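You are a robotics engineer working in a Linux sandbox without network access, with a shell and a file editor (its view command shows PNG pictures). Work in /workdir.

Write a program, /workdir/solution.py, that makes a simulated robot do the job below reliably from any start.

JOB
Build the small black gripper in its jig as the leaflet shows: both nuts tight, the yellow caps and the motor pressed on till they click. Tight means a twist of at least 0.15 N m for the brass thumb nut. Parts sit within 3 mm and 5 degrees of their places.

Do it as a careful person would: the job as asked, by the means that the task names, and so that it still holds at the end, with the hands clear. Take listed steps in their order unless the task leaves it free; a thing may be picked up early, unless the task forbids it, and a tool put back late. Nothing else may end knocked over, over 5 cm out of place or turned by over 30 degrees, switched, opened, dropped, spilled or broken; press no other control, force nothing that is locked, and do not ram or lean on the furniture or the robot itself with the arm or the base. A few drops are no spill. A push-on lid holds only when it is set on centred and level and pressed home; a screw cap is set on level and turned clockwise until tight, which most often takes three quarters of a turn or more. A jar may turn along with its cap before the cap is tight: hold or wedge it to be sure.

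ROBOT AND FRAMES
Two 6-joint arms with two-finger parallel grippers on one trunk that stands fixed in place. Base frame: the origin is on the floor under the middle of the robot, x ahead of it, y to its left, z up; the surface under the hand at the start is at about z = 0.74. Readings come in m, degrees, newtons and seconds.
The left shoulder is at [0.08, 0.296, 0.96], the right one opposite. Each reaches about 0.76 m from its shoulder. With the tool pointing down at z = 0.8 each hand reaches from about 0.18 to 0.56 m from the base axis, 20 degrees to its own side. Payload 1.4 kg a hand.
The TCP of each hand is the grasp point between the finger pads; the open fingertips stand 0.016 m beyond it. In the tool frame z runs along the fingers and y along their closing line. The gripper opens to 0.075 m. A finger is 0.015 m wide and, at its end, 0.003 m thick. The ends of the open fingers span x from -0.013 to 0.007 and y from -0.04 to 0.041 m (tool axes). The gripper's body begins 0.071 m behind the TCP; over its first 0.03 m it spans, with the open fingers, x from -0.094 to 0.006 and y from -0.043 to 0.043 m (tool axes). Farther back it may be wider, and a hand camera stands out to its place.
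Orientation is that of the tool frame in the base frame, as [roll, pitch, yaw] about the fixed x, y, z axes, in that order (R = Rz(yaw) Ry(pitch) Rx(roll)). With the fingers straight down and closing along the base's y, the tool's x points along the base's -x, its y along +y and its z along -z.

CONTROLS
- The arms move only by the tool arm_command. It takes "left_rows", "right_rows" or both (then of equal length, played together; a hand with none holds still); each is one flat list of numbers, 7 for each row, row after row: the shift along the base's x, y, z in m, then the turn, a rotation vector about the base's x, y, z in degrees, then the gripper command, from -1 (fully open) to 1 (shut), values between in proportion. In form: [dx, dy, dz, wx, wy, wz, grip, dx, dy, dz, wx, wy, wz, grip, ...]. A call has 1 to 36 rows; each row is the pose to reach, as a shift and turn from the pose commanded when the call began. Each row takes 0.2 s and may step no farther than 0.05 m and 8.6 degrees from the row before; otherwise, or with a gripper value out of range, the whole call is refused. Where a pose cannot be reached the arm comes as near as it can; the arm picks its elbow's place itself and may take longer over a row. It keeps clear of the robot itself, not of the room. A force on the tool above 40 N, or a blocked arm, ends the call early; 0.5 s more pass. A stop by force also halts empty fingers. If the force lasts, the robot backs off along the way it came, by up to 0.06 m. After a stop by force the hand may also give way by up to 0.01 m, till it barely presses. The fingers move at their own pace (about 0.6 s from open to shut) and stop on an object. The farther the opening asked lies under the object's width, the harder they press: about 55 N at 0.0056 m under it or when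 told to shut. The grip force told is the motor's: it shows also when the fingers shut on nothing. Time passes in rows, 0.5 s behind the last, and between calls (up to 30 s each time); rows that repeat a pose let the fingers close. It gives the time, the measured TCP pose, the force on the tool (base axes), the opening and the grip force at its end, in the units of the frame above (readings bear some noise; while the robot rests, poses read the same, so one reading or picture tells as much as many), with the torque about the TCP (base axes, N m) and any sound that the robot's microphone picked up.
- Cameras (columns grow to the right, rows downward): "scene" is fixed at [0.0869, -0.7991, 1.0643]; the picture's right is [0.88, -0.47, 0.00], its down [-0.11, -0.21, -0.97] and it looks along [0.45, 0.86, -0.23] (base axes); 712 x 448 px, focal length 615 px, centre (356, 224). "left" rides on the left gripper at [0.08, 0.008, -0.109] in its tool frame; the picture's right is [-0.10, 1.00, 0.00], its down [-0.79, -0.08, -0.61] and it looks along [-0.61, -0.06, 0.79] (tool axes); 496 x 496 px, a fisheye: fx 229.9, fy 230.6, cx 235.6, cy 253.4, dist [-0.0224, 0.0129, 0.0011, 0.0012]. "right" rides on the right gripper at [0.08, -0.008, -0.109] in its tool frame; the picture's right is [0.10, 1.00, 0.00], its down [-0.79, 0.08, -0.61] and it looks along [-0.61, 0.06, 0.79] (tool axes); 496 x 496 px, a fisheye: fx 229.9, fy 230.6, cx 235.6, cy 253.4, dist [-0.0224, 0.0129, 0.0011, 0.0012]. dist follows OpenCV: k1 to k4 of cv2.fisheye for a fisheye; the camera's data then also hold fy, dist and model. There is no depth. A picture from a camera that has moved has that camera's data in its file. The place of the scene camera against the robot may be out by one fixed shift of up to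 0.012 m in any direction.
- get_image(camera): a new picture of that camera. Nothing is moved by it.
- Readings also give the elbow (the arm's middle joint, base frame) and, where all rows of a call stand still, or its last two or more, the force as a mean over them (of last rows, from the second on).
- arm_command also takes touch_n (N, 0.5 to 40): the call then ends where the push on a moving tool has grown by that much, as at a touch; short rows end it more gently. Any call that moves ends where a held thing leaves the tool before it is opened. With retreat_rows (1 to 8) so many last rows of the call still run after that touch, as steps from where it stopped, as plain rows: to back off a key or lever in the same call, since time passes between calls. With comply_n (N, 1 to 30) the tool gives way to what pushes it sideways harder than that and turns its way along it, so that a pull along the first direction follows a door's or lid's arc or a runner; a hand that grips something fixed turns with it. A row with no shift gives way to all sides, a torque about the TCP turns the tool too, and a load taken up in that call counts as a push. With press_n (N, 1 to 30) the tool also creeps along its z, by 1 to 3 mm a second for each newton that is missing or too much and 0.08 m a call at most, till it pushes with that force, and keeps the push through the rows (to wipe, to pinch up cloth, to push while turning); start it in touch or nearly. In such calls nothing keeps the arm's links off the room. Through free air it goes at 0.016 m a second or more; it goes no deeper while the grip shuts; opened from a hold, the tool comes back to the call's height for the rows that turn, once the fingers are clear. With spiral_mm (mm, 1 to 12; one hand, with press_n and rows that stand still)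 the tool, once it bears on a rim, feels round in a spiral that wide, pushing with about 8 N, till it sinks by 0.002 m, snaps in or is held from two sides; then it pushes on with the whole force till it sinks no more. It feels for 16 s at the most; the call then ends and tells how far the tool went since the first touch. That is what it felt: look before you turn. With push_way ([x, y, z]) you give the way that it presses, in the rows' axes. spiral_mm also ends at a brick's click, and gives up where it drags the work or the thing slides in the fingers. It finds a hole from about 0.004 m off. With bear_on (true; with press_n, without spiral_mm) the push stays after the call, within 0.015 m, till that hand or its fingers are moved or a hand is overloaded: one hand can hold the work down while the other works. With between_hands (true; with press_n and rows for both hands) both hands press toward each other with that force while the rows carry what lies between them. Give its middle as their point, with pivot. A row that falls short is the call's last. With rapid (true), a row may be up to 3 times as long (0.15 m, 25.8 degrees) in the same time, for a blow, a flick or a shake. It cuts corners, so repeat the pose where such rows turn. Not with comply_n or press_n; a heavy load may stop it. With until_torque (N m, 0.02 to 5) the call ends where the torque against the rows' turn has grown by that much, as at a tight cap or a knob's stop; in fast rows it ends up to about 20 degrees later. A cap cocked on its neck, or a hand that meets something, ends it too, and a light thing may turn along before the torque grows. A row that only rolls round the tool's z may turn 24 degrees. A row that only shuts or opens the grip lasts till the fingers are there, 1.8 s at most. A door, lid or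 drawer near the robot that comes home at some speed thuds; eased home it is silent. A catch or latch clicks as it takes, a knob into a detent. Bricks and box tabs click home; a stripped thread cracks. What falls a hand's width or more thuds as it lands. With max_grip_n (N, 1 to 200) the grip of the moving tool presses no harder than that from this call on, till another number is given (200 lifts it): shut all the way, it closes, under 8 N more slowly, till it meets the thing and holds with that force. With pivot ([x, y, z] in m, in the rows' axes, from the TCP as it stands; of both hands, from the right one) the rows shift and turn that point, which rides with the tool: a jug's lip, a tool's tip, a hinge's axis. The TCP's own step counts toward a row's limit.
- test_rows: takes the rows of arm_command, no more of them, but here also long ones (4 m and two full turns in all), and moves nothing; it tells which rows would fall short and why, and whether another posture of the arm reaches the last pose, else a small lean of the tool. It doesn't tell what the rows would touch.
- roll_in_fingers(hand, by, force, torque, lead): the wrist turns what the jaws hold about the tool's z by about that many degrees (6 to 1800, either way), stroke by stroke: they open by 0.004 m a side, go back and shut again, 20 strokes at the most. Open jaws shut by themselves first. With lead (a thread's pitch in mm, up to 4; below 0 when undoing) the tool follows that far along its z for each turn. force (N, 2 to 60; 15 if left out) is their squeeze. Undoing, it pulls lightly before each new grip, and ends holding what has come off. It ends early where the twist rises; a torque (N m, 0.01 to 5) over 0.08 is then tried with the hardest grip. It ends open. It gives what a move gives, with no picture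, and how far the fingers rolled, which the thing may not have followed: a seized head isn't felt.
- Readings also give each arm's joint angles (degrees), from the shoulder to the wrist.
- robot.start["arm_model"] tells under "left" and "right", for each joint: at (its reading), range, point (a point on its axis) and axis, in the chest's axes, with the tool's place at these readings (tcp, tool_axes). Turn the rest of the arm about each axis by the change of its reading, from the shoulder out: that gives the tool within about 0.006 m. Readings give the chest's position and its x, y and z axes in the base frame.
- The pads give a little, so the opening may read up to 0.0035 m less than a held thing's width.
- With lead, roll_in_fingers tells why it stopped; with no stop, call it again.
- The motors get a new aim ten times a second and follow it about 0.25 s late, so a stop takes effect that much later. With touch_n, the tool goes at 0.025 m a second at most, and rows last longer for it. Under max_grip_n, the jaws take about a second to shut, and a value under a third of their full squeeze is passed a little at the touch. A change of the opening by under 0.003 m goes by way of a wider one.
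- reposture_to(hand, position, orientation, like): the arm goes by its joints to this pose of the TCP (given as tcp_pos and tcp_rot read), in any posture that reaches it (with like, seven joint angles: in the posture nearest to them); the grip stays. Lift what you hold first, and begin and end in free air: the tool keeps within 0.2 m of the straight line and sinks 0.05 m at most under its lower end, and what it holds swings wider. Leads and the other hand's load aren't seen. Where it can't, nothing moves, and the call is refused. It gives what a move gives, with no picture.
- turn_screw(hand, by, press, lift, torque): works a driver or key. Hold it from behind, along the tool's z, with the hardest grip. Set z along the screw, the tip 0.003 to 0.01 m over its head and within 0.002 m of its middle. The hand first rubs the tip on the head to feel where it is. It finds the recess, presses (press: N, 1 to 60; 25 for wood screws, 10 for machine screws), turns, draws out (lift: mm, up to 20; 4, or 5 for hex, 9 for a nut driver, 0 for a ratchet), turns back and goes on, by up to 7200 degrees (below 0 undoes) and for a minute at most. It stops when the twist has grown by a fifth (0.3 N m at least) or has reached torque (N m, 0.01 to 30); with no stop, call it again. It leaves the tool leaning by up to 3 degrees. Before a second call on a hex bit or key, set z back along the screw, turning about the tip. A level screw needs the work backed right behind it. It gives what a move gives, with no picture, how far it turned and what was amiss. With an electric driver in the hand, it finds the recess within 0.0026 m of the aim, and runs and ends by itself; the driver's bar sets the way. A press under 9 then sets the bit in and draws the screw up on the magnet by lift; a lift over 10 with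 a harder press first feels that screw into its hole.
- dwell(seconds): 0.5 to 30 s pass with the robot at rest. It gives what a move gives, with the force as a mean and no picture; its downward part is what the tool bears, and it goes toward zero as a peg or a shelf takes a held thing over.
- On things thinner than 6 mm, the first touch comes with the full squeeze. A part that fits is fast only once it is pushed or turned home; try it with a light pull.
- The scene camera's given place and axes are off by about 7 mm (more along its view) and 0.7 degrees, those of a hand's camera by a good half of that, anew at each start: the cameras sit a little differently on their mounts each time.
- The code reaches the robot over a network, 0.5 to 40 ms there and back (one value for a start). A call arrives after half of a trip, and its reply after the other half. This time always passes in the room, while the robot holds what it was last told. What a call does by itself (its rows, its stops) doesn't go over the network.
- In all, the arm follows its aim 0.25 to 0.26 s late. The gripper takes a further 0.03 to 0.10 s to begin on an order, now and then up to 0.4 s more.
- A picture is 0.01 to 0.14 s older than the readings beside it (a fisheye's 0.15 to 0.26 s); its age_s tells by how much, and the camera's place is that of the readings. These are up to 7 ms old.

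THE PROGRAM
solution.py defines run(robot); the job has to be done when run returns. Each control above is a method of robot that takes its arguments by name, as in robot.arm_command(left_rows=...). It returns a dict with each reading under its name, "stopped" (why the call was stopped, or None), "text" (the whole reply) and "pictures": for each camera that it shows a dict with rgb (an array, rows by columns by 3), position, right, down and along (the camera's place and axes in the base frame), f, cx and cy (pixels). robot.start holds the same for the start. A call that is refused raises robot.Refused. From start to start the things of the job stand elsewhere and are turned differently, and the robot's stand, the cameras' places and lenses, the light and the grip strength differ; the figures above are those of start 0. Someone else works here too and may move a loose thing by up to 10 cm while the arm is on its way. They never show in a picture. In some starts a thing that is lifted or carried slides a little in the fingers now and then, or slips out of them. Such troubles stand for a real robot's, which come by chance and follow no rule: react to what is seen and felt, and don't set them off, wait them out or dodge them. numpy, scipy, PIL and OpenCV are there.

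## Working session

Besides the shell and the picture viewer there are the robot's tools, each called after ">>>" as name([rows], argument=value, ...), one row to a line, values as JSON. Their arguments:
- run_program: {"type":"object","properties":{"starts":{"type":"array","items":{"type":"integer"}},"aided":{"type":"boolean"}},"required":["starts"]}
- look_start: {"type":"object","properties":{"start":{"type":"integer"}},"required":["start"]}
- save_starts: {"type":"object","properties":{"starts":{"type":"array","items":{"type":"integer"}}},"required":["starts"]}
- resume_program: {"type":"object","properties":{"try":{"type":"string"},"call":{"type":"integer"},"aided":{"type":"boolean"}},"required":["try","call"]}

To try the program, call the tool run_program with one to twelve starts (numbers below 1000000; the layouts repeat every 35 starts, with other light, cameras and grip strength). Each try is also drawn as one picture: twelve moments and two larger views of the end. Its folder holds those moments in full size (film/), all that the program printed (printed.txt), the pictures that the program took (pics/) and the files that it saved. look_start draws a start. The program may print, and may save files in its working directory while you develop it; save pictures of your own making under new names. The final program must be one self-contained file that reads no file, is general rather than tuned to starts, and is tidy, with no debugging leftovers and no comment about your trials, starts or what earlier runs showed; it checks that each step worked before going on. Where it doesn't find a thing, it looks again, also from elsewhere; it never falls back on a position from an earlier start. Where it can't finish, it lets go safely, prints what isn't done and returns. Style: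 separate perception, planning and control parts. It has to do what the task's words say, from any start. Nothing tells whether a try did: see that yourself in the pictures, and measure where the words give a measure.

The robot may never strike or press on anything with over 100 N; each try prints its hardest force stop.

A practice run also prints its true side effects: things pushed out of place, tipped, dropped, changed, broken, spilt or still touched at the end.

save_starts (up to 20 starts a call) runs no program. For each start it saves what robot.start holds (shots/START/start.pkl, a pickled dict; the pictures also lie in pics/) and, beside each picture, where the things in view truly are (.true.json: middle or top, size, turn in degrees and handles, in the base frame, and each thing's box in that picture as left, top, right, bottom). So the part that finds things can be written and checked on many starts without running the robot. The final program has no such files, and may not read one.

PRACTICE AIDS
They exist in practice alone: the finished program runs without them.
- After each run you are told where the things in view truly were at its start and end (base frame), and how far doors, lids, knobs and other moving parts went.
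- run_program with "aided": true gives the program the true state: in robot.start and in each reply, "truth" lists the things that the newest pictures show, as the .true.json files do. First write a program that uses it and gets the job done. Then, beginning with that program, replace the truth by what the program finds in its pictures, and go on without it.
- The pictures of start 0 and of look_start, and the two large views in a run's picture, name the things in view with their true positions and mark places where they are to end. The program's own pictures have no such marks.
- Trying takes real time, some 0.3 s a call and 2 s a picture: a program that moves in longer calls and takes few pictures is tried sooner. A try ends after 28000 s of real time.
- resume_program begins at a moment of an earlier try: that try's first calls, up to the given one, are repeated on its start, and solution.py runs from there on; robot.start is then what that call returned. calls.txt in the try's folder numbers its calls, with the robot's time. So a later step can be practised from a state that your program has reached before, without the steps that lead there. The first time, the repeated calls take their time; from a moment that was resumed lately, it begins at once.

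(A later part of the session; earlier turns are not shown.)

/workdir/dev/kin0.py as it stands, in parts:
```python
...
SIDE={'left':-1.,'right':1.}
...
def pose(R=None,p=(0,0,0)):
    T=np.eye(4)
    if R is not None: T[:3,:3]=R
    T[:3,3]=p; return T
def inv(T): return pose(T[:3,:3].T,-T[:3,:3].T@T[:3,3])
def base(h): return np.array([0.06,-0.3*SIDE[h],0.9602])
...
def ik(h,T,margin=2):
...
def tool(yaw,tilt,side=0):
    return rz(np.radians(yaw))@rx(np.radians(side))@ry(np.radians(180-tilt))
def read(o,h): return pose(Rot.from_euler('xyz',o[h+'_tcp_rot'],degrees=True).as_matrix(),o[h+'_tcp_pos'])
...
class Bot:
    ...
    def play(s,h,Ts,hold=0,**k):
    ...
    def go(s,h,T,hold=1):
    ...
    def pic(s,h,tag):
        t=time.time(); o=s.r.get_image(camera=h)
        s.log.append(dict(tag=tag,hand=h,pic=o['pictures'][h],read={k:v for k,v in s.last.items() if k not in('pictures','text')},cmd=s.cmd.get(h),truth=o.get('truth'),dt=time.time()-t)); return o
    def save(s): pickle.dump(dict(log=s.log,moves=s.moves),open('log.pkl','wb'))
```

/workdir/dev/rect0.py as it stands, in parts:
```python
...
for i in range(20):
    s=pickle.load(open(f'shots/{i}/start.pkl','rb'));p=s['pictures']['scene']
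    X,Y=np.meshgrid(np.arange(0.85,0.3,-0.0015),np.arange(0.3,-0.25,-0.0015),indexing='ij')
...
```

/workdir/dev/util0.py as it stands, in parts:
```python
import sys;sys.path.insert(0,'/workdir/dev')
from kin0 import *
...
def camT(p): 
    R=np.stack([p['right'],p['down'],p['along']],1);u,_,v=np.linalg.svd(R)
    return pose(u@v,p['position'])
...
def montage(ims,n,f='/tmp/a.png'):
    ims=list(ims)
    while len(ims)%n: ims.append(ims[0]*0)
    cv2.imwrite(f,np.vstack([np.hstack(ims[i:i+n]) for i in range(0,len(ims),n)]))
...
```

View /tmp/a.png

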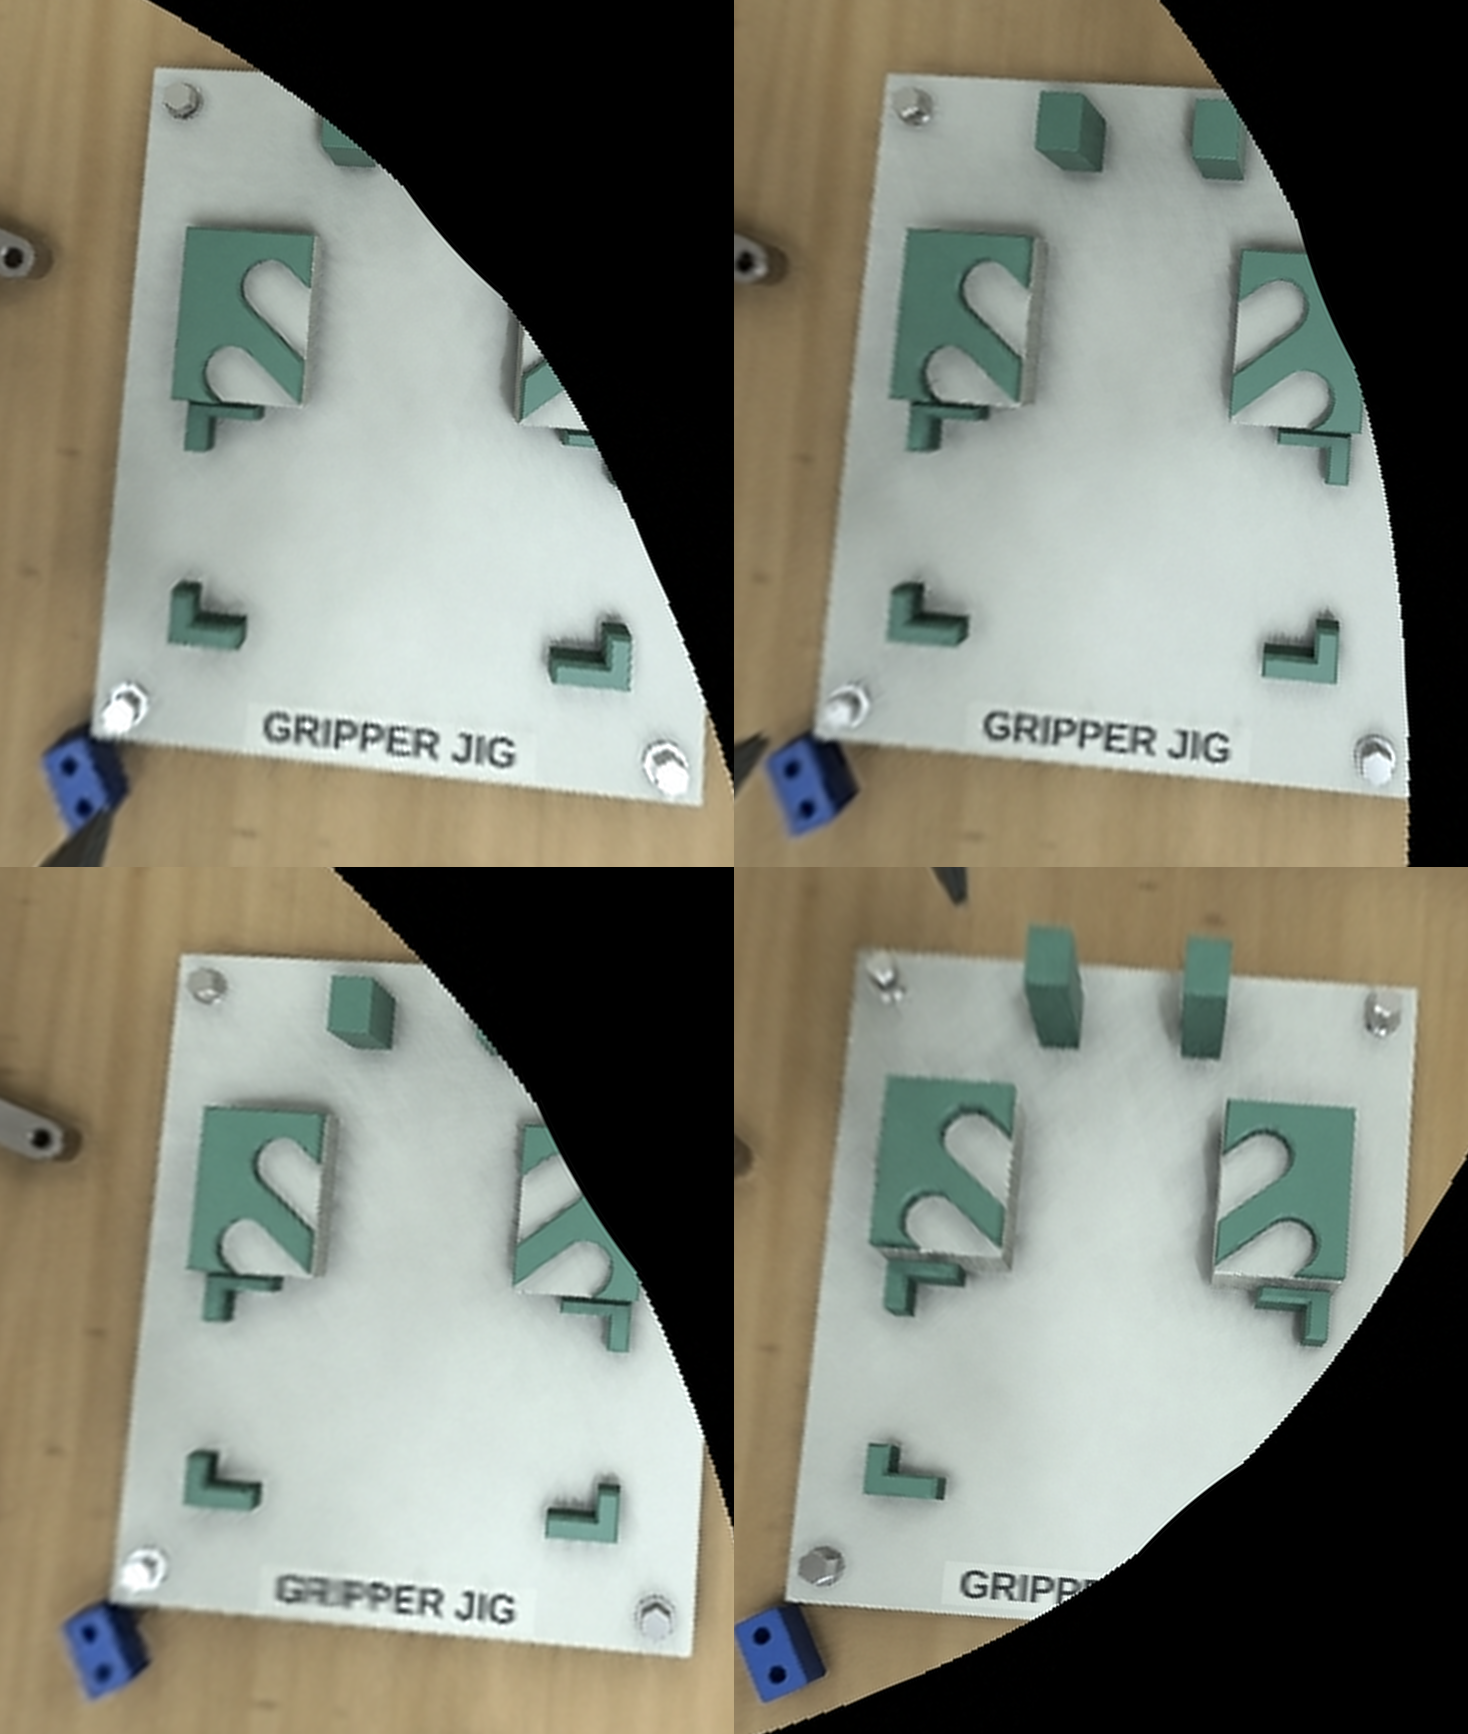

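View /tmp/b.png

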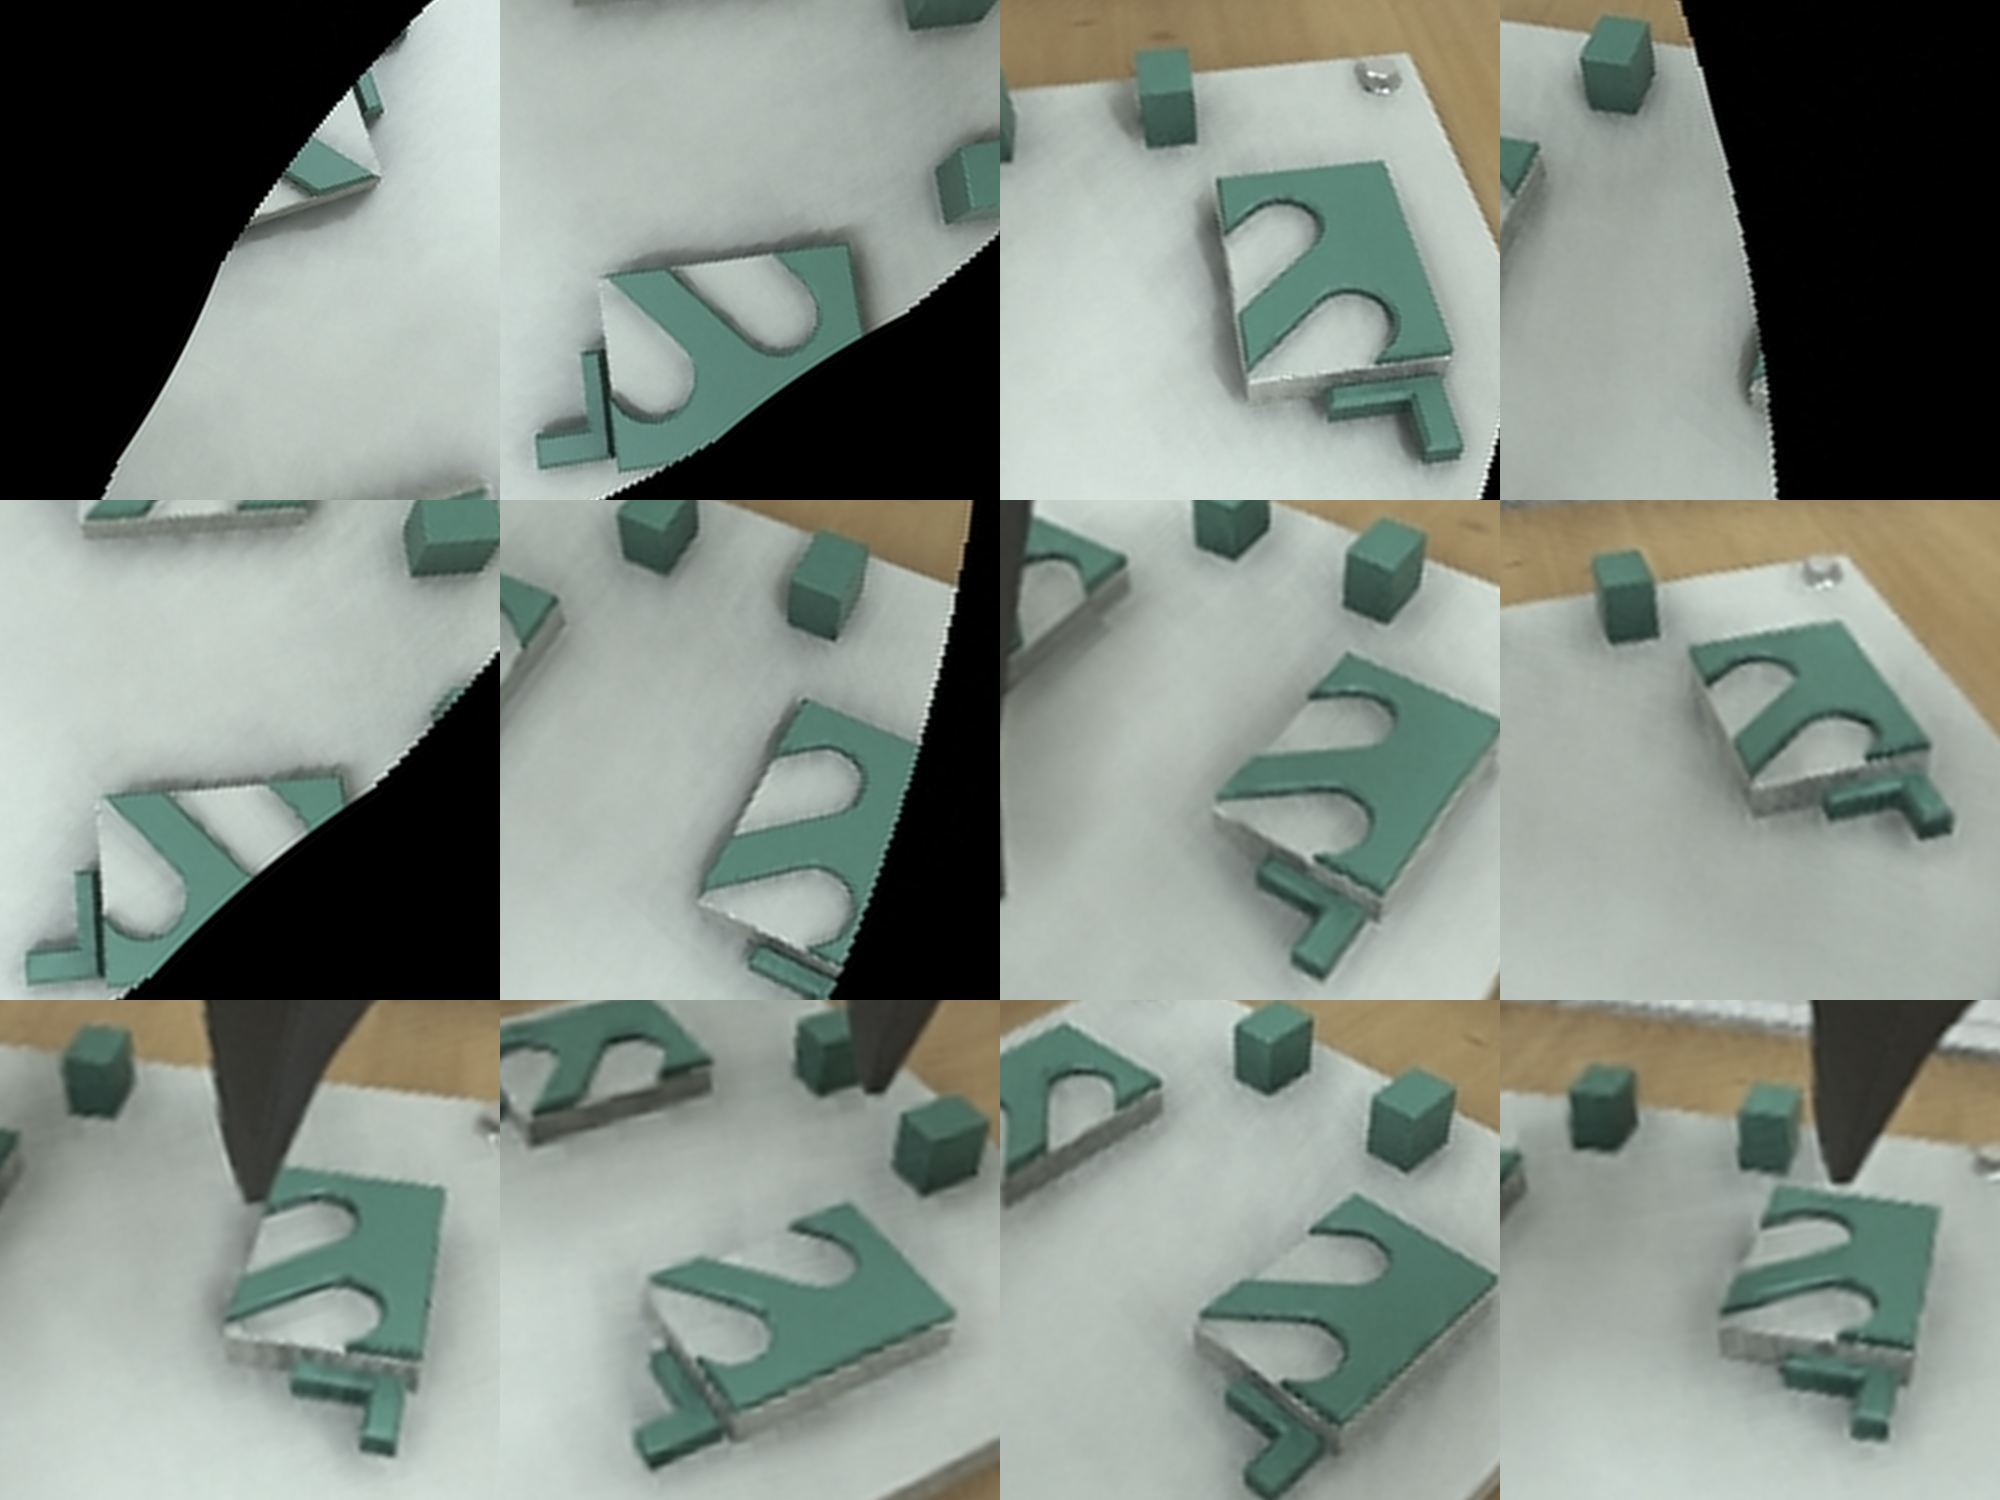

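```bash
cd /workdir; python3 - <<'EOF'
import sys;sys.path.insert(0,'/workdir/dev')
from util0 import *
L=pickle.load(open('/workdir/runs/003_start9/log.pkl','rb'))['log']
ims=[]
for i in (0,4,66,70):
    l=L[i];im=l['pic']['rgb'][...,::-1].astype('f4')/255
    im=(im**0.6*255).astype('u1')
    s=5;x0,y0=70,210
    c=cv2.resize(im[y0:400,x0:400],None,fx=s,fy=s,interpolation=cv2.INTER_CUBIC)
    for x in range(80,400,20): cv2.putText(c,str(x),((x-x0)*s,12),0,.4,(0,0,255)); cv2.line(c,((x-x0)*s+2,0),((x-x0)*s+2,20),(0,0,255))
    for y in range(220,400,20): cv2.putText(c,str(y),(0,(y-y0)*s),0,.4,(0,0,255)); cv2.line(c,(0,(y-y0)*s+2),(20,(y-y0)*s+2),(0,0,255))
    ims.append(c)
montage(ims[:2],1);montage(ims[2:],1,'/tmp/b.png')
for i in range(5): print(L[i]['read']['left_gripper_width'],L[i]['read']['left_grasp_force'])
for i in (0,66,100): print(inv(read(L[i]['read'],L[i]['hand']))@camT(L[i]['pic']))
for i in (0,1,2):
    s=pickle.load(open(f'shots/{i}/start.pkl','rb'));print(inv(read(s,'left'))@camT(s['pictures']['left']))
EOF
```

```text
0.0751 0.2
0.0529 0.0
0.03 0.1
0.0111 0.1
0.0 41.7
[[-0.0983 -0.7865 -0.6097  0.0805]
 [ 0.9952 -0.0781 -0.0596  0.0083]
 [-0.0008 -0.6126  0.7904 -0.1095]
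 [ 0.      0.      0.      1.    ]]
[[ 0.0972 -0.7872 -0.609   0.0803]
 [ 0.9953  0.076   0.0607 -0.0086]
 [-0.0015 -0.612   0.7909 -0.1102]
 [ 0.      0.      0.      1.    ]]
[[ 0.0969 -0.7872 -0.609   0.0801]
 [ 0.9953  0.0772  0.0586 -0.0068]
 [ 0.0009 -0.6119  0.791  -0.1099]
 [ 0.      0.      0.      1.    ]]
[[-0.0972 -0.7869 -0.6094  0.0798]
 [ 0.9953 -0.0763 -0.0601  0.0073]
 [ 0.0008 -0.6124  0.7906 -0.1092]
 [ 0.      0.      0.      1.    ]]
[[-0.0972 -0.7869 -0.6094  0.0803]
 [ 0.9953 -0.0771 -0.0592  0.0086]
 [-0.0004 -0.6122  0.7907 -0.1093]
 [ 0.      0.      0.      1.    ]]
[[-0.0971 -0.7868 -0.6095  0.0806]
 [ 0.9953 -0.0768 -0.0594  0.008 ]
 [-0.0001 -0.6124  0.7906 -0.1094]
 [ 0.      0.      0.      1.    ]]
```

View /tmp/a.png

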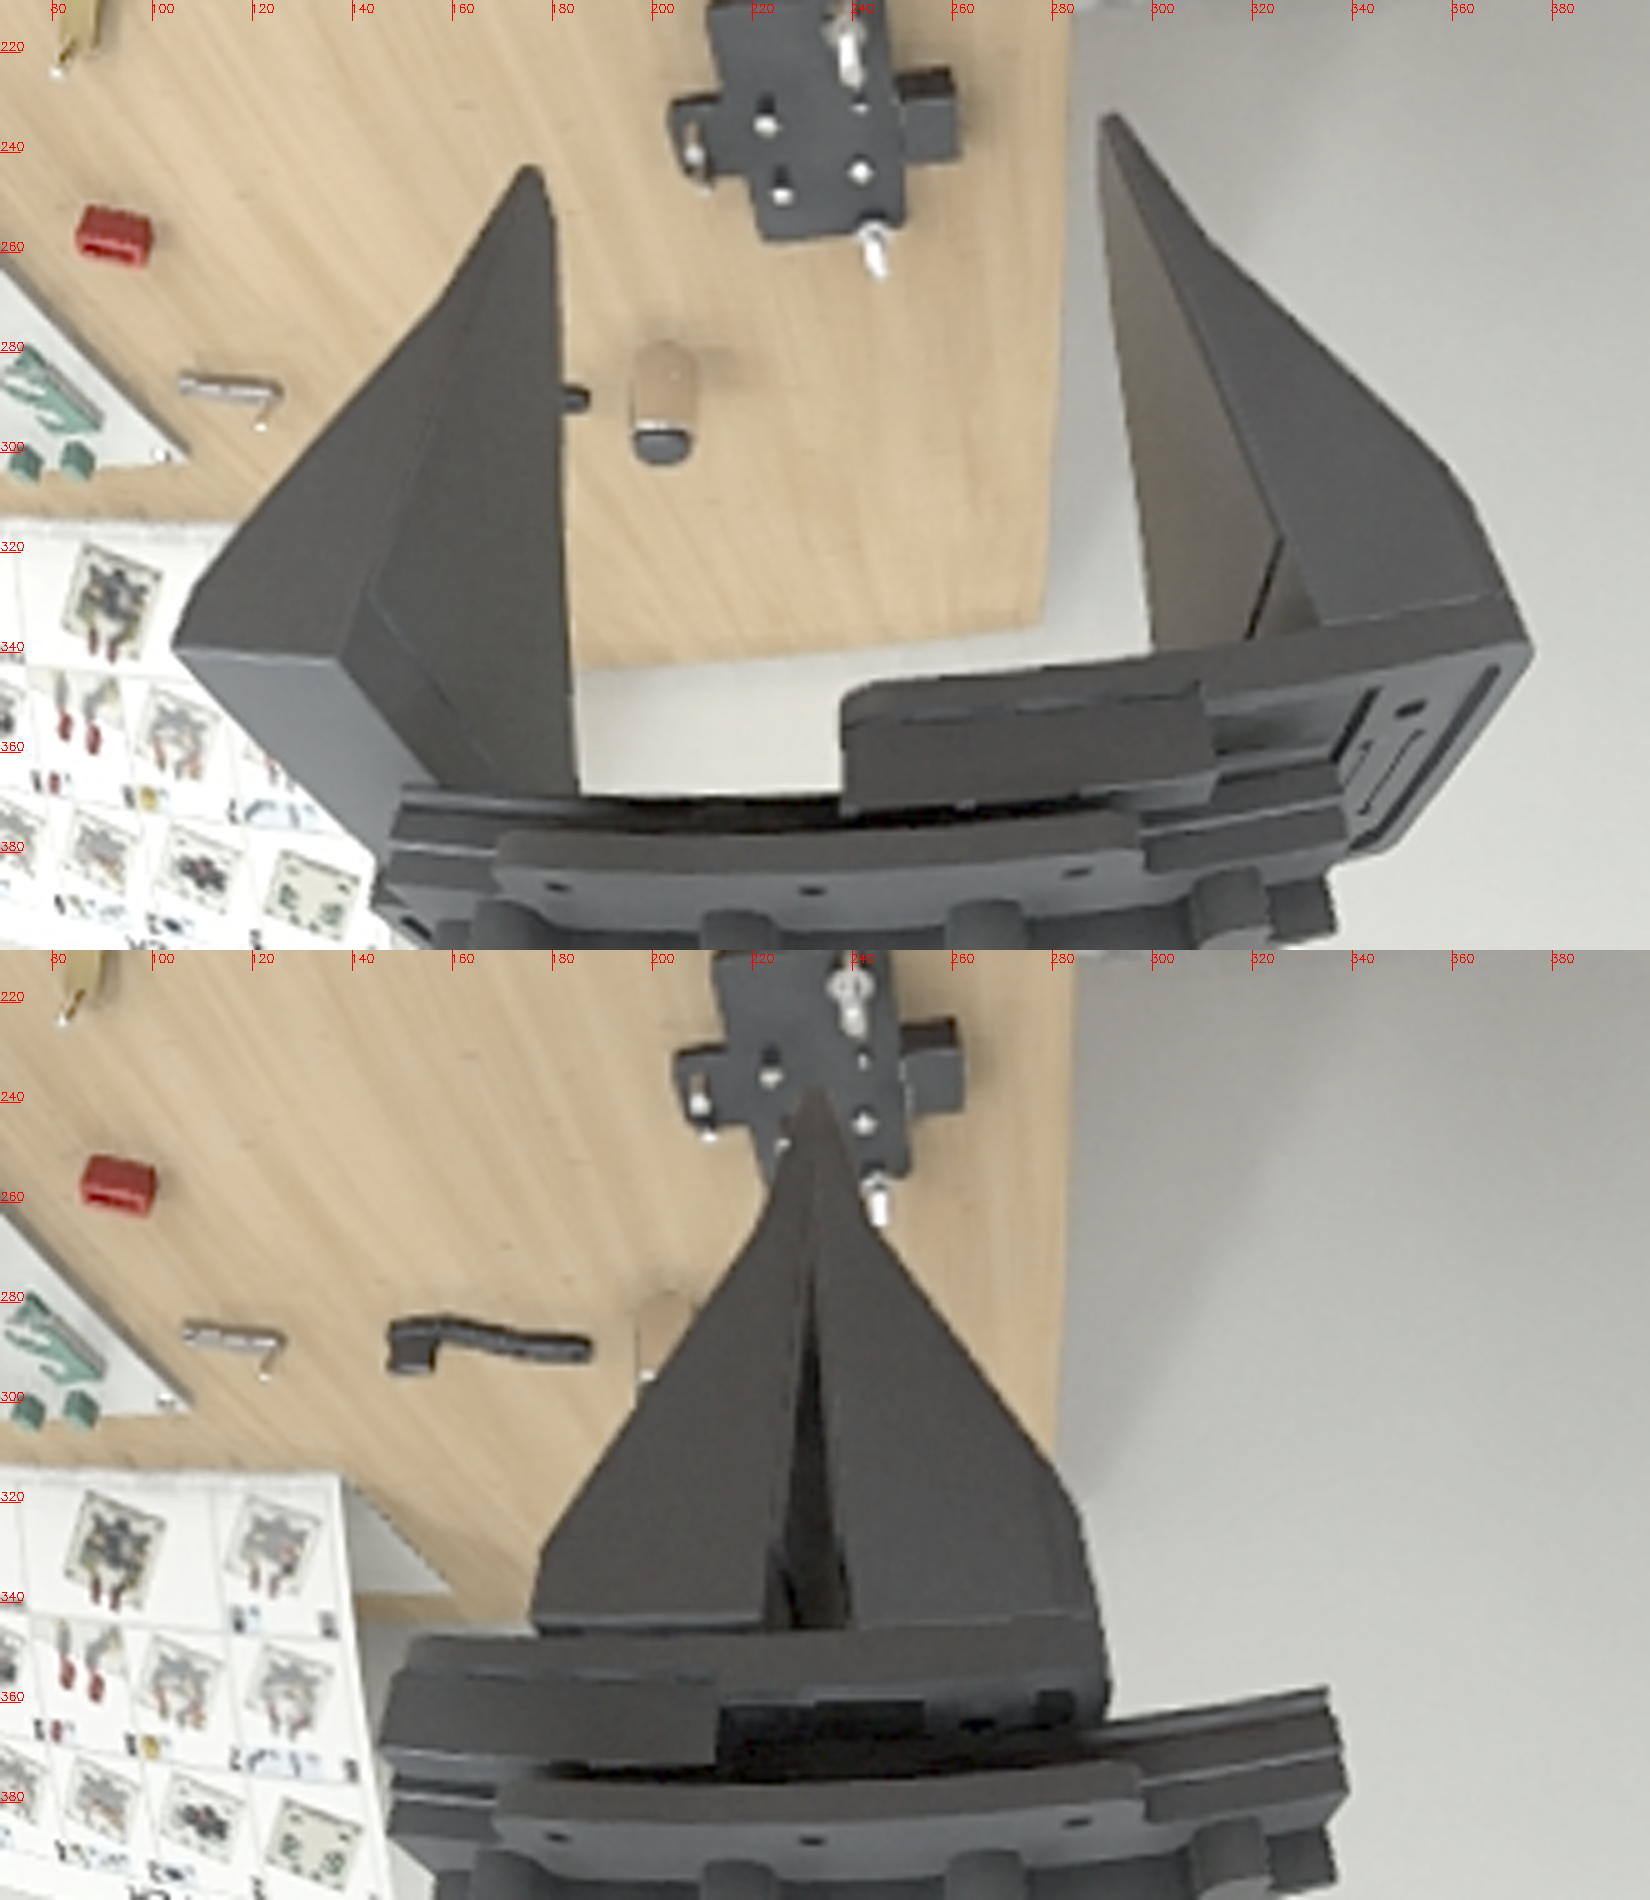

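```bash
cd /workdir; python3 - <<'EOF'
import sys;sys.path.insert(0,'/workdir/dev')
from util0 import *
p=pickle.load(open('shots/0/start.pkl','rb'))['pictures']['scene'];T=camT(p)
ray=lambda u,v:T[:3,:3]@[(u-356)/p['f'],(v-224)/p['f'],1]
c=T[:3,3]
A=[c+r*(0.742-c[2])/r[2] for r in (ray(355,244),ray(500,316))]
e=A[1]-A[0]
B=[c+r*((a-c)@e)/(r@e) for a,r in zip(A,(ray(421,108),ray(591,120)))]
print(A,B)
EOF
cat dev/kin0.py > solution.py; cat >> solution.py <<'EOF'
def run(robot):
    b=Bot(robot); t0=time.time()
    home={h:pose(tool(0,10),[0.33,-0.33*SIDE[h],0.92]) for h in SIDE}
    for h in SIDE: b.go(h,home[h])
    p=robot.start['pictures']['scene'];Rc=np.stack([p['right'],p['down'],p['along']],1);c=p['position']
    ray=lambda u,v:Rc@[(u-356)/p['f'],(v-224)/p['f'],1]
    A=[c+r*(0.742-c[2])/r[2] for r in (ray(355,244),ray(500,316))];e=A[1]-A[0]
    B=[c+r*((a-c)@e)/(r@e) for a,r in zip(A,(ray(421,108),ray(591,120)))];up=B[1]-A[1]
    for h,us in (('left',(0.1,0.3,0.5)),('right',(0.7,0.9))):
        for u in us:
            for v in (0.36,0.66,0.92):
                P=A[0]+u*e+v*up;d=P-base(h);az=np.degrees(np.arctan2(d[1],d[0]))
                for back in (0.05,0.06,0.07,0.09,0.11,0.13):
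                    T=pose(tool(az*0.3,45 if v<0.5 else 75),P-[back,0,-0.01])
                    if ik(h,T,3) is not None: b.go(h,T); b.pic(h,'leaf'); break
        b.go(h,home[h])
    # the hands look at each other
    for h,o,s in (('right','left',1),('left','right',-1)):
        b.go(h,pose(tool(90*s,30),[0.34,-0.05*s,0.95]))
        for g in (-1,1):
          b.g[o]=g
          for yaw in (0,-40,-90,45):
            b.go(o,pose(tool(yaw*s,0),[0.34,0.03*s,0.84])); b.pic(h,'other'); 
            if g==-1: b.pic('scene','other')
        b.g[o]=-1
        b.go(o,home[o]);b.go(h,home[h])
    # small steps
    h='right'; T0=pose(tool(20,20),[0.5,-0.27,0.80]); b.g[h]=1; b.go(h,T0,3)
    for ax in range(3):
        for d in (1,2,3,4,5,6,5,4,3,2,1,0,-1,-2,-3,0):
            T=T0.copy();T[ax,3]+=d*0.001;o=b.play(h,[T])
            print('step',ax,d,np.round((np.array(o[h+'_tcp_pos'])-T0[:3,3])*1000,1),np.round(np.degrees(ik(h,read(o,h))-ik(h,T)),2),o[h+'_wrist_force'],o['time_s'])
    for z in (0.78,0.77,0.765,0.76,0.755,0.75,0.745,0.74,0.735,0.73,0.725,0.735,0.745,0.755,0.765,0.8):
        T=T0.copy();T[2,3]=z;o=b.play(h,[T],1);b.pic(h,'press')
        print('press',z,np.round((np.array(o[h+'_tcp_pos'])-[0.5,-0.27,0])*1000,1),np.round(np.degrees(ik(h,read(o,h))-ik(h,T)),2),o[h+'_wrist_force'],o[h+'_moment'],o['stopped'])
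        if o['stopped']: break
    b.save()
EOF
```

```text
[array([0.6341, 0.2398, 0.742 ]), array([ 0.6361, -0.1867,  0.742 ])] [array([0.783 , 0.2406, 1.0032]), array([ 0.7811, -0.186 ,  1.0053])]
```

>>> run_program(starts=[0], aided=true)

```text
start 0: the program ran to its end; ended at 121 s after 151 calls; force stops 1, the hardest at 41 N; side effects: none; picture: runs/004_start0/film.png
truly, at the start (base frame, m): gripper body middle [0.536, 0.123, 0.758], turned 13.0 degrees; brass gear link middle [0.484, 0.366, 0.752], turned -152.0 degrees; idler link middle [0.516, 0.219, 0.752], turned 177.0 degrees; left gripper finger middle [0.291, 0.037, 0.753], turned 92.0 degrees; finger pad middle [0.569, 0.315, 0.748], turned 148.0 degrees; steel gear link middle [0.56, -0.334, 0.752], turned 36.0 degrees; idler link middle [0.427, -0.251, 0.752], turned 6.0 degrees; right gripper finger middle [0.429, -0.172, 0.753], turned -69.0 degrees; finger pad middle [0.529, -0.176, 0.748], turned 38.0 degrees; drive pinion middle [0.348, 0.14, 0.751], turned 93.0 degrees; gear sensor middle [0.355, 0.1, 0.744], turned 176.0 degrees; gripper cover middle [0.298, -0.115, 0.743], turned 46.0 degrees; pin cap middle [0.365, 0.329, 0.746], turned 79.0 degrees; pin cap middle [0.53, 0.29, 0.746], turned -152.0 degrees; brass thumb nut middle [0.439, -0.344, 0.748], turned 112.0 degrees; pin cap middle [0.584, -0.16, 0.746], turned -115.0 degrees
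truly, at the end (base frame, m): gripper body middle [0.536, 0.123, 0.758], turned 13.0 degrees; brass gear link middle [0.484, 0.366, 0.752], turned -152.0 degrees; idler link middle [0.516, 0.219, 0.752], turned 177.0 degrees; left gripper finger middle [0.291, 0.037, 0.753], turned 92.0 degrees; finger pad middle [0.569, 0.315, 0.748], turned 148.0 degrees; steel gear link middle [0.56, -0.334, 0.752], turned 36.0 degrees; idler link middle [0.427, -0.251, 0.752], turned 6.0 degrees; right gripper finger middle [0.429, -0.172, 0.753], turned -69.0 degrees; finger pad middle [0.529, -0.176, 0.748], turned 38.0 degrees; drive pinion middle [0.348, 0.14, 0.751], turned 93.0 degrees; gear sensor middle [0.355, 0.1, 0.744], turned 176.0 degrees; gripper cover middle [0.298, -0.115, 0.743], turned 46.0 degrees; pin cap middle [0.365, 0.329, 0.746], turned 79.0 degrees; pin cap middle [0.53, 0.29, 0.746], turned -152.0 degrees; brass thumb nut middle [0.439, -0.344, 0.748], turned 112.0 degrees; pin cap middle [0.584, -0.16, 0.746], turned -115.0 degrees
 [ 0.04 -0.31  0.07 -0.08  0.37 -0.12] [0.7, 0.2, -0.2] 109.1
step 2 -2 [ 0.7  0.  -0.2] [ 0.14 -0.37  0.24 -0.29  0.34 -0.11] [-3.5, -0.8, 1.2] 109.8
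step 2 -3 [ 0.8 -0.8  0. ] [ 0.02 -0.56  0.28 -0.23  0.31 -0.12] [0.4, 0.0, 0.1] 110.5
step 2 0 [ 0.7 -0.5  0.4] [ 0.06 -0.29  0.49 -0.71  0.33 -0.08] [1.6, -0.3, -0.3] 111.2
press 0.78 [ 2.300e+00 -3.000e-01  7.833e+02] [ 0.06 -0.4  -0.06 -0.15  0.3  -0.07] [0.4, -0.2, 1.1] [-0.02, 0.06, 0.03] None
press 0.77 [ 6.00e-01 -1.20e+00  7.72e+02] [-0.03 -0.5   0.46 -0.46  0.29 -0.17] [1.5, -0.1, 0.4] [-0.03, 0.04, -0.02] None
press 0.765 [  1.7  -1.3 768.1] [-0.07 -0.51  0.2  -0.28  0.26 -0.19] [1.2, -0.7, 0.4] [-0.01, 0.03, 0.01] None
press 0.76 [  1.5   0.  762.2] [ 0.11 -0.42  0.29 -0.47  0.28 -0.12] [1.4, -0.8, 0.5] [-0.02, 0.04, 0.03] None
press 0.755 [ 1.80e+00 -6.00e-01  7.58e+02] [ 0.03 -0.48  0.18 -0.3   0.29 -0.1 ] [-0.6, -0.4, 2.7] [0.0, 0.0, -0.01] None
press 0.75 [  1.8  -0.8 757.8] [ 0.   -1.14  0.05  0.49  0.28 -0.13] [-0.7, -0.8, 3.4] [-0.02, 0.06, 0.02] None
press 0.745 [  1.7  -0.8 757.4] [ 0.   -1.79 -0.03  1.21  0.28 -0.13] [-3.3, -0.4, 6.4] [-0.02, 0.04, -0.02] None
press 0.74 [  1.6  -0.9 757.1] [-0.01 -2.46 -0.09  1.95  0.27 -0.14] [-3.2, -1.2, 9.3] [-0.01, 0.04, -0.03] None
SHORT right 0.021871899780311767 None ['time_s: 119.5', "right joints allow a turn about the tool's z of: [140.0, -100.0]"]
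press 0.735 [ 1.700e+00 -5.000e-01  7.568e+02] [ 0.04 -3.11 -0.2   2.7   0.29 -0.09] [-4.1, -0.5, 12.7] [-0.01, 0.14, 0.01] None
SHORT right 0.02509840632390832 None ['time_s: 120.4', "right joints allow a turn about the tool's z of: [140.0, -100.0]"]
press 0.73 [  1.8  -1.3 755. ] [-0.14 -3.22 -1.03  4.22  0.11  0.06] [-10.8, -0.7, 24.6] [-0.03, 0.18, 0.03] None
SHORT right 0.03354310659435107 stopped in row 2 (right hand): the force on the tool passed its limit at 41 N (the readings are from after the stop); the commanded pose is now the measured one ['time_s: 121.3', "right joints allow a turn about the tool's z of: [140.0, -100.0]", 'stops so far: 1, the hardest at 41 N', 'stopped in row 2 (right hand): the force on the tool passed its limit at 41 N (the readings are from after the stop); the commanded pose is now the measured one']
press 0.725 [  0.   -1.7 758.5] [-0.05 -3.77 -2.67  7.87  0.49  0.1 ] [2.0, 0.1, 1.4] [0.02, 0.06, 0.02] stopped in row 2 (right hand): the force on the tool passed its limit at 41 N (the readings are from after the stop); the commanded pose is now the measured one
```

```bash
cd /workdir; cat runs/004_start0/printed.txt; python3 - <<'EOF'
import sys;sys.path.insert(0,'/workdir/dev')
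from util0 import *
L=pickle.load(open('/workdir/runs/004_start0/log.pkl','rb'))['log']
ims=[cv2.resize(cv2.rotate(l['pic']['rgb'][90:290,135:335,::-1],cv2.ROTATE_180),None,fx=2,fy=2.6,interpolation=cv2.INTER_LANCZOS4) for l in L if l['tag']=='leaf']
print(len(ims))
montage([ims[c*3+r] for r in (2,1,0) for c in range(5)],5)
ims=[cv2.rotate(l['pic']['rgb'][...,::-1],cv2.ROTATE_180)[130:] for l in L if l['tag']=='other' and l['hand']=='right']
montage(ims,4,'/tmp/b.png')
EOF
```

```text
SHORT left 0.02245038975162803 None ['time_s: 42.4', 'left hand out of reach, approached as far as the arm can: row 10 (row 10: the arm would meet the other arm; short by 0.022 m and 1.0 degrees)', "left joints allow a turn about the tool's z of: [0.0, -80.0]"]
SHORT left 0.02180687964840461 None ['time_s: 43.1', 'left hand out of reach, approached as far as the arm can: row 1 (row 1: the arm would meet the other arm; short by 0.004 m and 6.0 degrees)', "left joints allow a turn about the tool's z of: [0.0, -80.0]"]
SHORT left 0.022045634488487776 None ['time_s: 43.8', 'left hand out of reach, approached as far as the arm can: row 1 (row 1: the arm would meet the other arm; short by 0.002 m and 6.0 degrees)', "left joints allow a turn about the tool's z of: [0.0, -80.0]"]
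SHORT left 0.035757796352683606 None ['time_s: 50.4', 'left hand out of reach, approached as far as the arm can: row 12 (row 12: joint 6 at its end (1 is at the shoulder); short by 0.002 m and 6.0 degrees)', "left joints allow a turn about the tool's z of: [60.0, 0.0]"]
SHORT right 0.02970538671689039 None ['time_s: 63.1', 'right hand out of reach, approached as far as the arm can: row 10 (row 10: the arm would meet the other arm; short by 0.03 m and 1.0 degrees)', "right joints allow a turn about the tool's z of: [80.0, 0.0]"]
SHORT right 0.02905684084686432 None ['time_s: 63.8', 'right hand out of reach, approached as far as the arm can: row 1 (row 1: the arm would meet the other arm; short by 0.005 m and 6.0 degrees)', "right joints allow a turn about the tool's z of: [80.0, 0.0]"]
SHORT right 0.028970502239346847 None ['time_s: 64.5', 'right hand out of reach, approached as far as the arm can: row 1 (row 1: the arm would meet the other arm; short by 0.003 m and 7.0 degrees)', "right joints allow a turn about the tool's z of: [80.0, 0.0]"]
SHORT right 0.028741259540945547 None ['time_s: 65.3', 'right hand out of reach, approached as far as the arm can: row 1 (row 1: the arm would meet the other arm; short by 0.005 m and 6.0 degrees)', "right joints allow a turn about the tool's z of: [80.0, 0.0]"]
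SHORT right 0.02856641384563357 None ['time_s: 66.5', 'right hand out of reach, approached as far as the arm can: row 1 (row 1: the arm would meet the other arm; short by 0.029 m and 1.0 degrees)', "right joints allow a turn about the tool's z of: [80.0, 0.0]"]
SHORT right 0.02853086048474534 None ['time_s: 67.2', 'right hand out of reach, approached as far as the arm can: row 1 (row 1: the arm would meet the other arm; short by 0.004 m and 7.0 degrees)', "right joints allow a turn about the tool's z of: [80.0, 0.0]"]
SHORT right 0.02853086048474531 None ['time_s: 68.0', 'right hand out of reach, approached as far as the arm can: row 1 (row 1: the arm would meet the other arm; short by 0.003 m and 7.0 degrees)', "right joints allow a turn about the tool's z of: [80.0, 0.0]"]
SHORT right 0.02853086048474517 None ['time_s: 68.7', 'right hand out of reach, approached as far as the arm can: row 1 (row 1: the arm would meet the other arm; short by 0.005 m and 6.0 degrees)', "right joints allow a turn about the tool's z of: [80.0, 0.0]"]
step 0 1 [-0.7 -2.1  0.6] [-0.12 -0.49  0.72 -0.33  0.38 -0.  ] [-1.9, -0.6, 1.1] 77.8
step 0 2 [ 2.1 -1.8  1.8] [-0.09 -0.51  0.49 -0.41  0.4   0.05] [-1.5, 0.1, 0.6] 78.5
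step 0 3 [ 2.3 -1.7  1.3] [-0.06 -0.54  0.66 -0.45  0.44  0.07] [-1.8, -0.3, 1.0] 79.2
step 0 4 [ 3.8 -2.3  1.1] [-0.15 -0.5   0.65 -0.58  0.38 -0.01] [-4.8, -0.1, -0.5] 79.9
step 0 5 [ 5.  -1.4  1.5] [-0.05 -0.56  0.68 -0.64  0.36  0.01] [-3.3, -0.1, 0.1] 80.6
step 0 6 [ 6.1 -1.5  0.8] [-0.06 -0.47  0.7  -0.75  0.35 -0.01] [-0.9, -0.4, 0.0] 81.3
step 0 5 [ 6.2 -1.4  0.9] [-0.06 -0.27  0.32 -0.57  0.35 -0.  ] [0.1, 0.5, 0.8] 82.0
step 0 4 [ 4.5 -1.4 -0.5] [-0.03 -0.11  0.37 -0.59  0.42  0.01] [1.3, -0.3, 0.7] 82.8
step 0 3 [ 4.4 -1.4 -0.6] [-0.03  0.07  0.08 -0.48  0.42 -0.  ] [1.1, -0.1, 0.5] 83.5
step 0 2 [ 2.3 -0.7 -2.2] [ 0.06  0.28  0.09 -0.38  0.43  0.06] [3.0, -1.1, 0.6] 84.2
step 0 1 [ 1.6 -1.1 -3. ] [-0.03  0.44  0.01 -0.43  0.31 -0.03] [1.4, -0.4, -0.4] 84.9
step 0 0 [-1.2 -1.3 -3.7] [-0.02  0.32  0.38 -0.48  0.36 -0.04] [1.7, -0.6, 0.4] 85.6
step 0 -1 [-1.9 -1.6 -3.9] [-0.06  0.39  0.3  -0.49  0.38  0.02] [1.4, 0.0, 0.6] 86.3
step 0 -2 [-3.4 -1.3 -3.6] [-0.01  0.27  0.44 -0.51  0.4   0.06] [-1.4, -0.5, 0.5] 87.0
step 0 -3 [-3.6 -1.5 -3.7] [-0.06  0.36  0.32 -0.58  0.36  0.03] [2.0, 0.3, -1.0] 87.7
step 0 0 [-1.6 -2.4 -2.3] [-0.15 -0.09  0.75 -0.67  0.4  -0.04] [-5.4, -0.3, 0.6] 88.4
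step 1 1 [ 0.2 -0.8 -0.9] [-0.12 -0.1   0.46 -0.64  0.26 -0.18] [-1.8, -1.4, 0.8] 89.2
step 1 2 [ 0.2  0.  -0.8] [-0.15 -0.11  0.45 -0.62  0.25 -0.2 ] [0.7, 0.1, -0.1] 89.9
step 1 3 [ 0.   1.4 -0.6] [-0.1  -0.16  0.49 -0.59  0.2  -0.35] [-1.3, -0.1, 0.6] 90.6
step 1 4 [ 0.   2.5 -0.7] [-0.08 -0.15  0.49 -0.61  0.2  -0.34] [-4.3, -0.5, 0.1] 91.3
step 1 5 [ 0.   3.9 -0.7] [-0.03 -0.15  0.49 -0.61  0.22 -0.28] [-1.6, -1.1, 0.4] 92.0
step 1 6 [-0.1  5.2 -0.6] [-0.03 -0.15  0.47 -0.56  0.13 -0.28] [0.2, -0.4, 1.0] 92.7
step 1 5 [-0.2  5.  -0.8] [ 0.08 -0.14  0.5  -0.61  0.16 -0.18] [0.5, -0.7, 0.9] 93.4
step 1 4 [-0.1  4.2 -0.4] [ 0.11 -0.17  0.44 -0.54  0.21 -0.06] [-0.5, -0.2, 0.2] 94.1
step 1 3 [ 0.1  3.1 -0.5] [ 0.1  -0.12  0.39 -0.54  0.24  0.03] [-1.1, 0.1, 0.6] 94.8
step 1 2 [ 0.2  2.7 -0.3] [ 0.18 -0.12  0.33 -0.5   0.26  0.1 ] [-0.3, -0.5, 0.1] 95.5
step 1 1 [ 0.2  1.6 -0.2] [ 0.2  -0.15  0.37 -0.53  0.37  0.13] [-0.4, -0.7, 0.4] 96.3
step 1 0 [ 0.2  0.2 -0.5] [ 0.15 -0.12  0.4  -0.58  0.35  0.08] [-0.3, -0.8, -0.3] 97.0
step 1 -1 [ 0.4 -0.9 -0.2] [ 0.16 -0.21  0.49 -0.71  0.42  0.1 ] [5.0, 0.4, -0.4] 97.7
step 1 -2 [ 0.3 -0.9 -0.5] [ 0.27 -0.1   0.36 -0.59  0.42  0.29] [1.6, 1.1, 0.9] 98.4
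step 1 -3 [ 0.6 -2.6 -0.4] [ 0.21 -0.08  0.31 -0.57  0.5   0.23] [-0.6, -1.1, 0.3] 99.1
step 1 0 [ 0.4 -0.8 -0.5] [ 0.05 -0.11  0.38 -0.58  0.38 -0.11] [0.7, -0.7, 0.5] 99.8
step 2 1 [ 0.1 -0.7 -0.4] [ 0.02 -0.05  0.5  -0.74  0.27 -0.14] [-0.4, -0.2, -0.6] 100.5
step 2 2 [-0.6 -1.  -0.3] [ 0.01  0.05  0.53 -0.67  0.32 -0.17] [-0.7, 0.0, -0.6] 101.2
step 2 3 [-1.1 -0.7 -0.2] [ 0.03  0.15  0.58 -0.69  0.26 -0.16] [0.0, -0.2, -0.6] 102.0
step 2 4 [-1.  -0.5  0.2] [ 0.07  0.3   0.45 -0.62  0.3  -0.14] [0.1, 0.6, -0.5] 102.7
step 2 5 [-1.4 -1.   0.5] [ 0.02  0.36  0.51 -0.65  0.34 -0.1 ] [-0.9, -0.3, -2.1] 103.4
step 2 6 [-1.5 -0.8  1. ] [ 0.03  0.33  0.71 -0.91  0.29 -0.17] [0.2, 0.1, -0.2] 104.1
step 2 5 [-1.5 -0.8  0.9] [ 0.04  0.3   0.5  -0.58  0.32 -0.17] [-0.3, 0.3, -1.2] 104.8
step 2 4 [-1.1 -1.   1. ] [ 0.    0.19  0.43 -0.49  0.28 -0.2 ] [-0.5, -1.0, 0.2] 105.5
step 2 3 [-1.1 -0.8  1.1] [ 0.03  0.07  0.35 -0.29  0.29 -0.17] [-0.6, 0.0, -0.9] 106.2
step 2 2 [-1.  -1.1  1. ] [-0.01 -0.01  0.25 -0.11  0.27 -0.21] [1.2, -0.1, 0.1] 106.9
step 2 1 [-0.7 -0.8  0.7] [ 0.05 -0.12  0.28 -0.16  0.36 -0.14] [0.1, -0.8, 2.3] 107.7
step 2 0 [ 0.3 -0.8  1.1] [ 0.02 -0.22  0.12 -0.09  0.3  -0.15] [0.5, -0.6, 0.9] 108.4
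step 2 -1 [ 0.8 -0.8  1. ] [ 0.04 -0.31  0.07 -0.08  0.37 -0.12] [0.7, 0.2, -0.2] 109.1
step 2 -2 [ 0.7  0.  -0.2] [ 0.14 -0.37  0.24 -0.29  0.34 -0.11] [-3.5, -0.8, 1.2] 109.8
step 2 -3 [ 0.8 -0.8  0. ] [ 0.02 -0.56  0.28 -0.23  0.31 -0.12] [0.4, 0.0, 0.1] 110.5
step 2 0 [ 0.7 -0.5  0.4] [ 0.06 -0.29  0.49 -0.71  0.33 -0.08] [1.6, -0.3, -0.3] 111.2
press 0.78 [ 2.300e+00 -3.000e-01  7.833e+02] [ 0.06 -0.4  -0.06 -0.15  0.3  -0.07] [0.4, -0.2, 1.1] [-0.02, 0.06, 0.03] None
press 0.77 [ 6.00e-01 -1.20e+00  7.72e+02] [-0.03 -0.5   0.46 -0.46  0.29 -0.17] [1.5, -0.1, 0.4] [-0.03, 0.04, -0.02] None
press 0.765 [  1.7  -1.3 768.1] [-0.07 -0.51  0.2  -0.28  0.26 -0.19] [1.2, -0.7, 0.4] [-0.01, 0.03, 0.01] None
press 0.76 [  1.5   0.  762.2] [ 0.11 -0.42  0.29 -0.47  0.28 -0.12] [1.4, -0.8, 0.5] [-0.02, 0.04, 0.03] None
press 0.755 [ 1.80e+00 -6.00e-01  7.58e+02] [ 0.03 -0.48  0.18 -0.3   0.29 -0.1 ] [-0.6, -0.4, 2.7] [0.0, 0.0, -0.01] None
press 0.75 [  1.8  -0.8 757.8] [ 0.   -1.14  0.05  0.49  0.28 -0.13] [-0.7, -0.8, 3.4] [-0.02, 0.06, 0.02] None
press 0.745 [  1.7  -0.8 757.4] [ 0.   -1.79 -0.03  1.21  0.28 -0.13] [-3.3, -0.4, 6.4] [-0.02, 0.04, -0.02] None
press 0.74 [  1.6  -0.9 757.1] [-0.01 -2.46 -0.09  1.95  0.27 -0.14] [-3.2, -1.2, 9.3] [-0.01, 0.04, -0.03] None
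SHORT right 0.021871899780311767 None ['time_s: 119.5', "right joints allow a turn about the tool's z of: [140.0, -100.0]"]
press 0.735 [ 1.700e+00 -5.000e-01  7.568e+02] [ 0.04 -3.11 -0.2   2.7   0.29 -0.09] [-4.1, -0.5, 12.7] [-0.01, 0.14, 0.01] None
SHORT right 0.02509840632390832 None ['time_s: 120.4', "right joints allow a turn about the tool's z of: [140.0, -100.0]"]
press 0.73 [  1.8  -1.3 755. ] [-0.14 -3.22 -1.03  4.22  0.11  0.06] [-10.8, -0.7, 24.6] [-0.03, 0.18, 0.03] None
SHORT right 0.03354310659435107 stopped in row 2 (right hand): the force on the tool passed its limit at 41 N (the readings are from after the stop); the commanded pose is now the measured one ['time_s: 121.3', "right joints allow a turn about the tool's z of: [140.0, -100.0]", 'stops so far: 1, the hardest at 41 N', 'stopped in row 2 (right hand): the force on the tool passed its limit at 41 N (the readings are from after the stop); the commanded pose is now the measured one']
press 0.725 [  0.   -1.7 758.5] [-0.05 -3.77 -2.67  7.87  0.49  0.1 ] [2.0, 0.1, 1.4] [0.02, 0.06, 0.02] stopped in row 2 (right hand): the force on the tool passed its limit at 41 N (the readings are from after the stop); the commanded pose is now the measured one
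15
```

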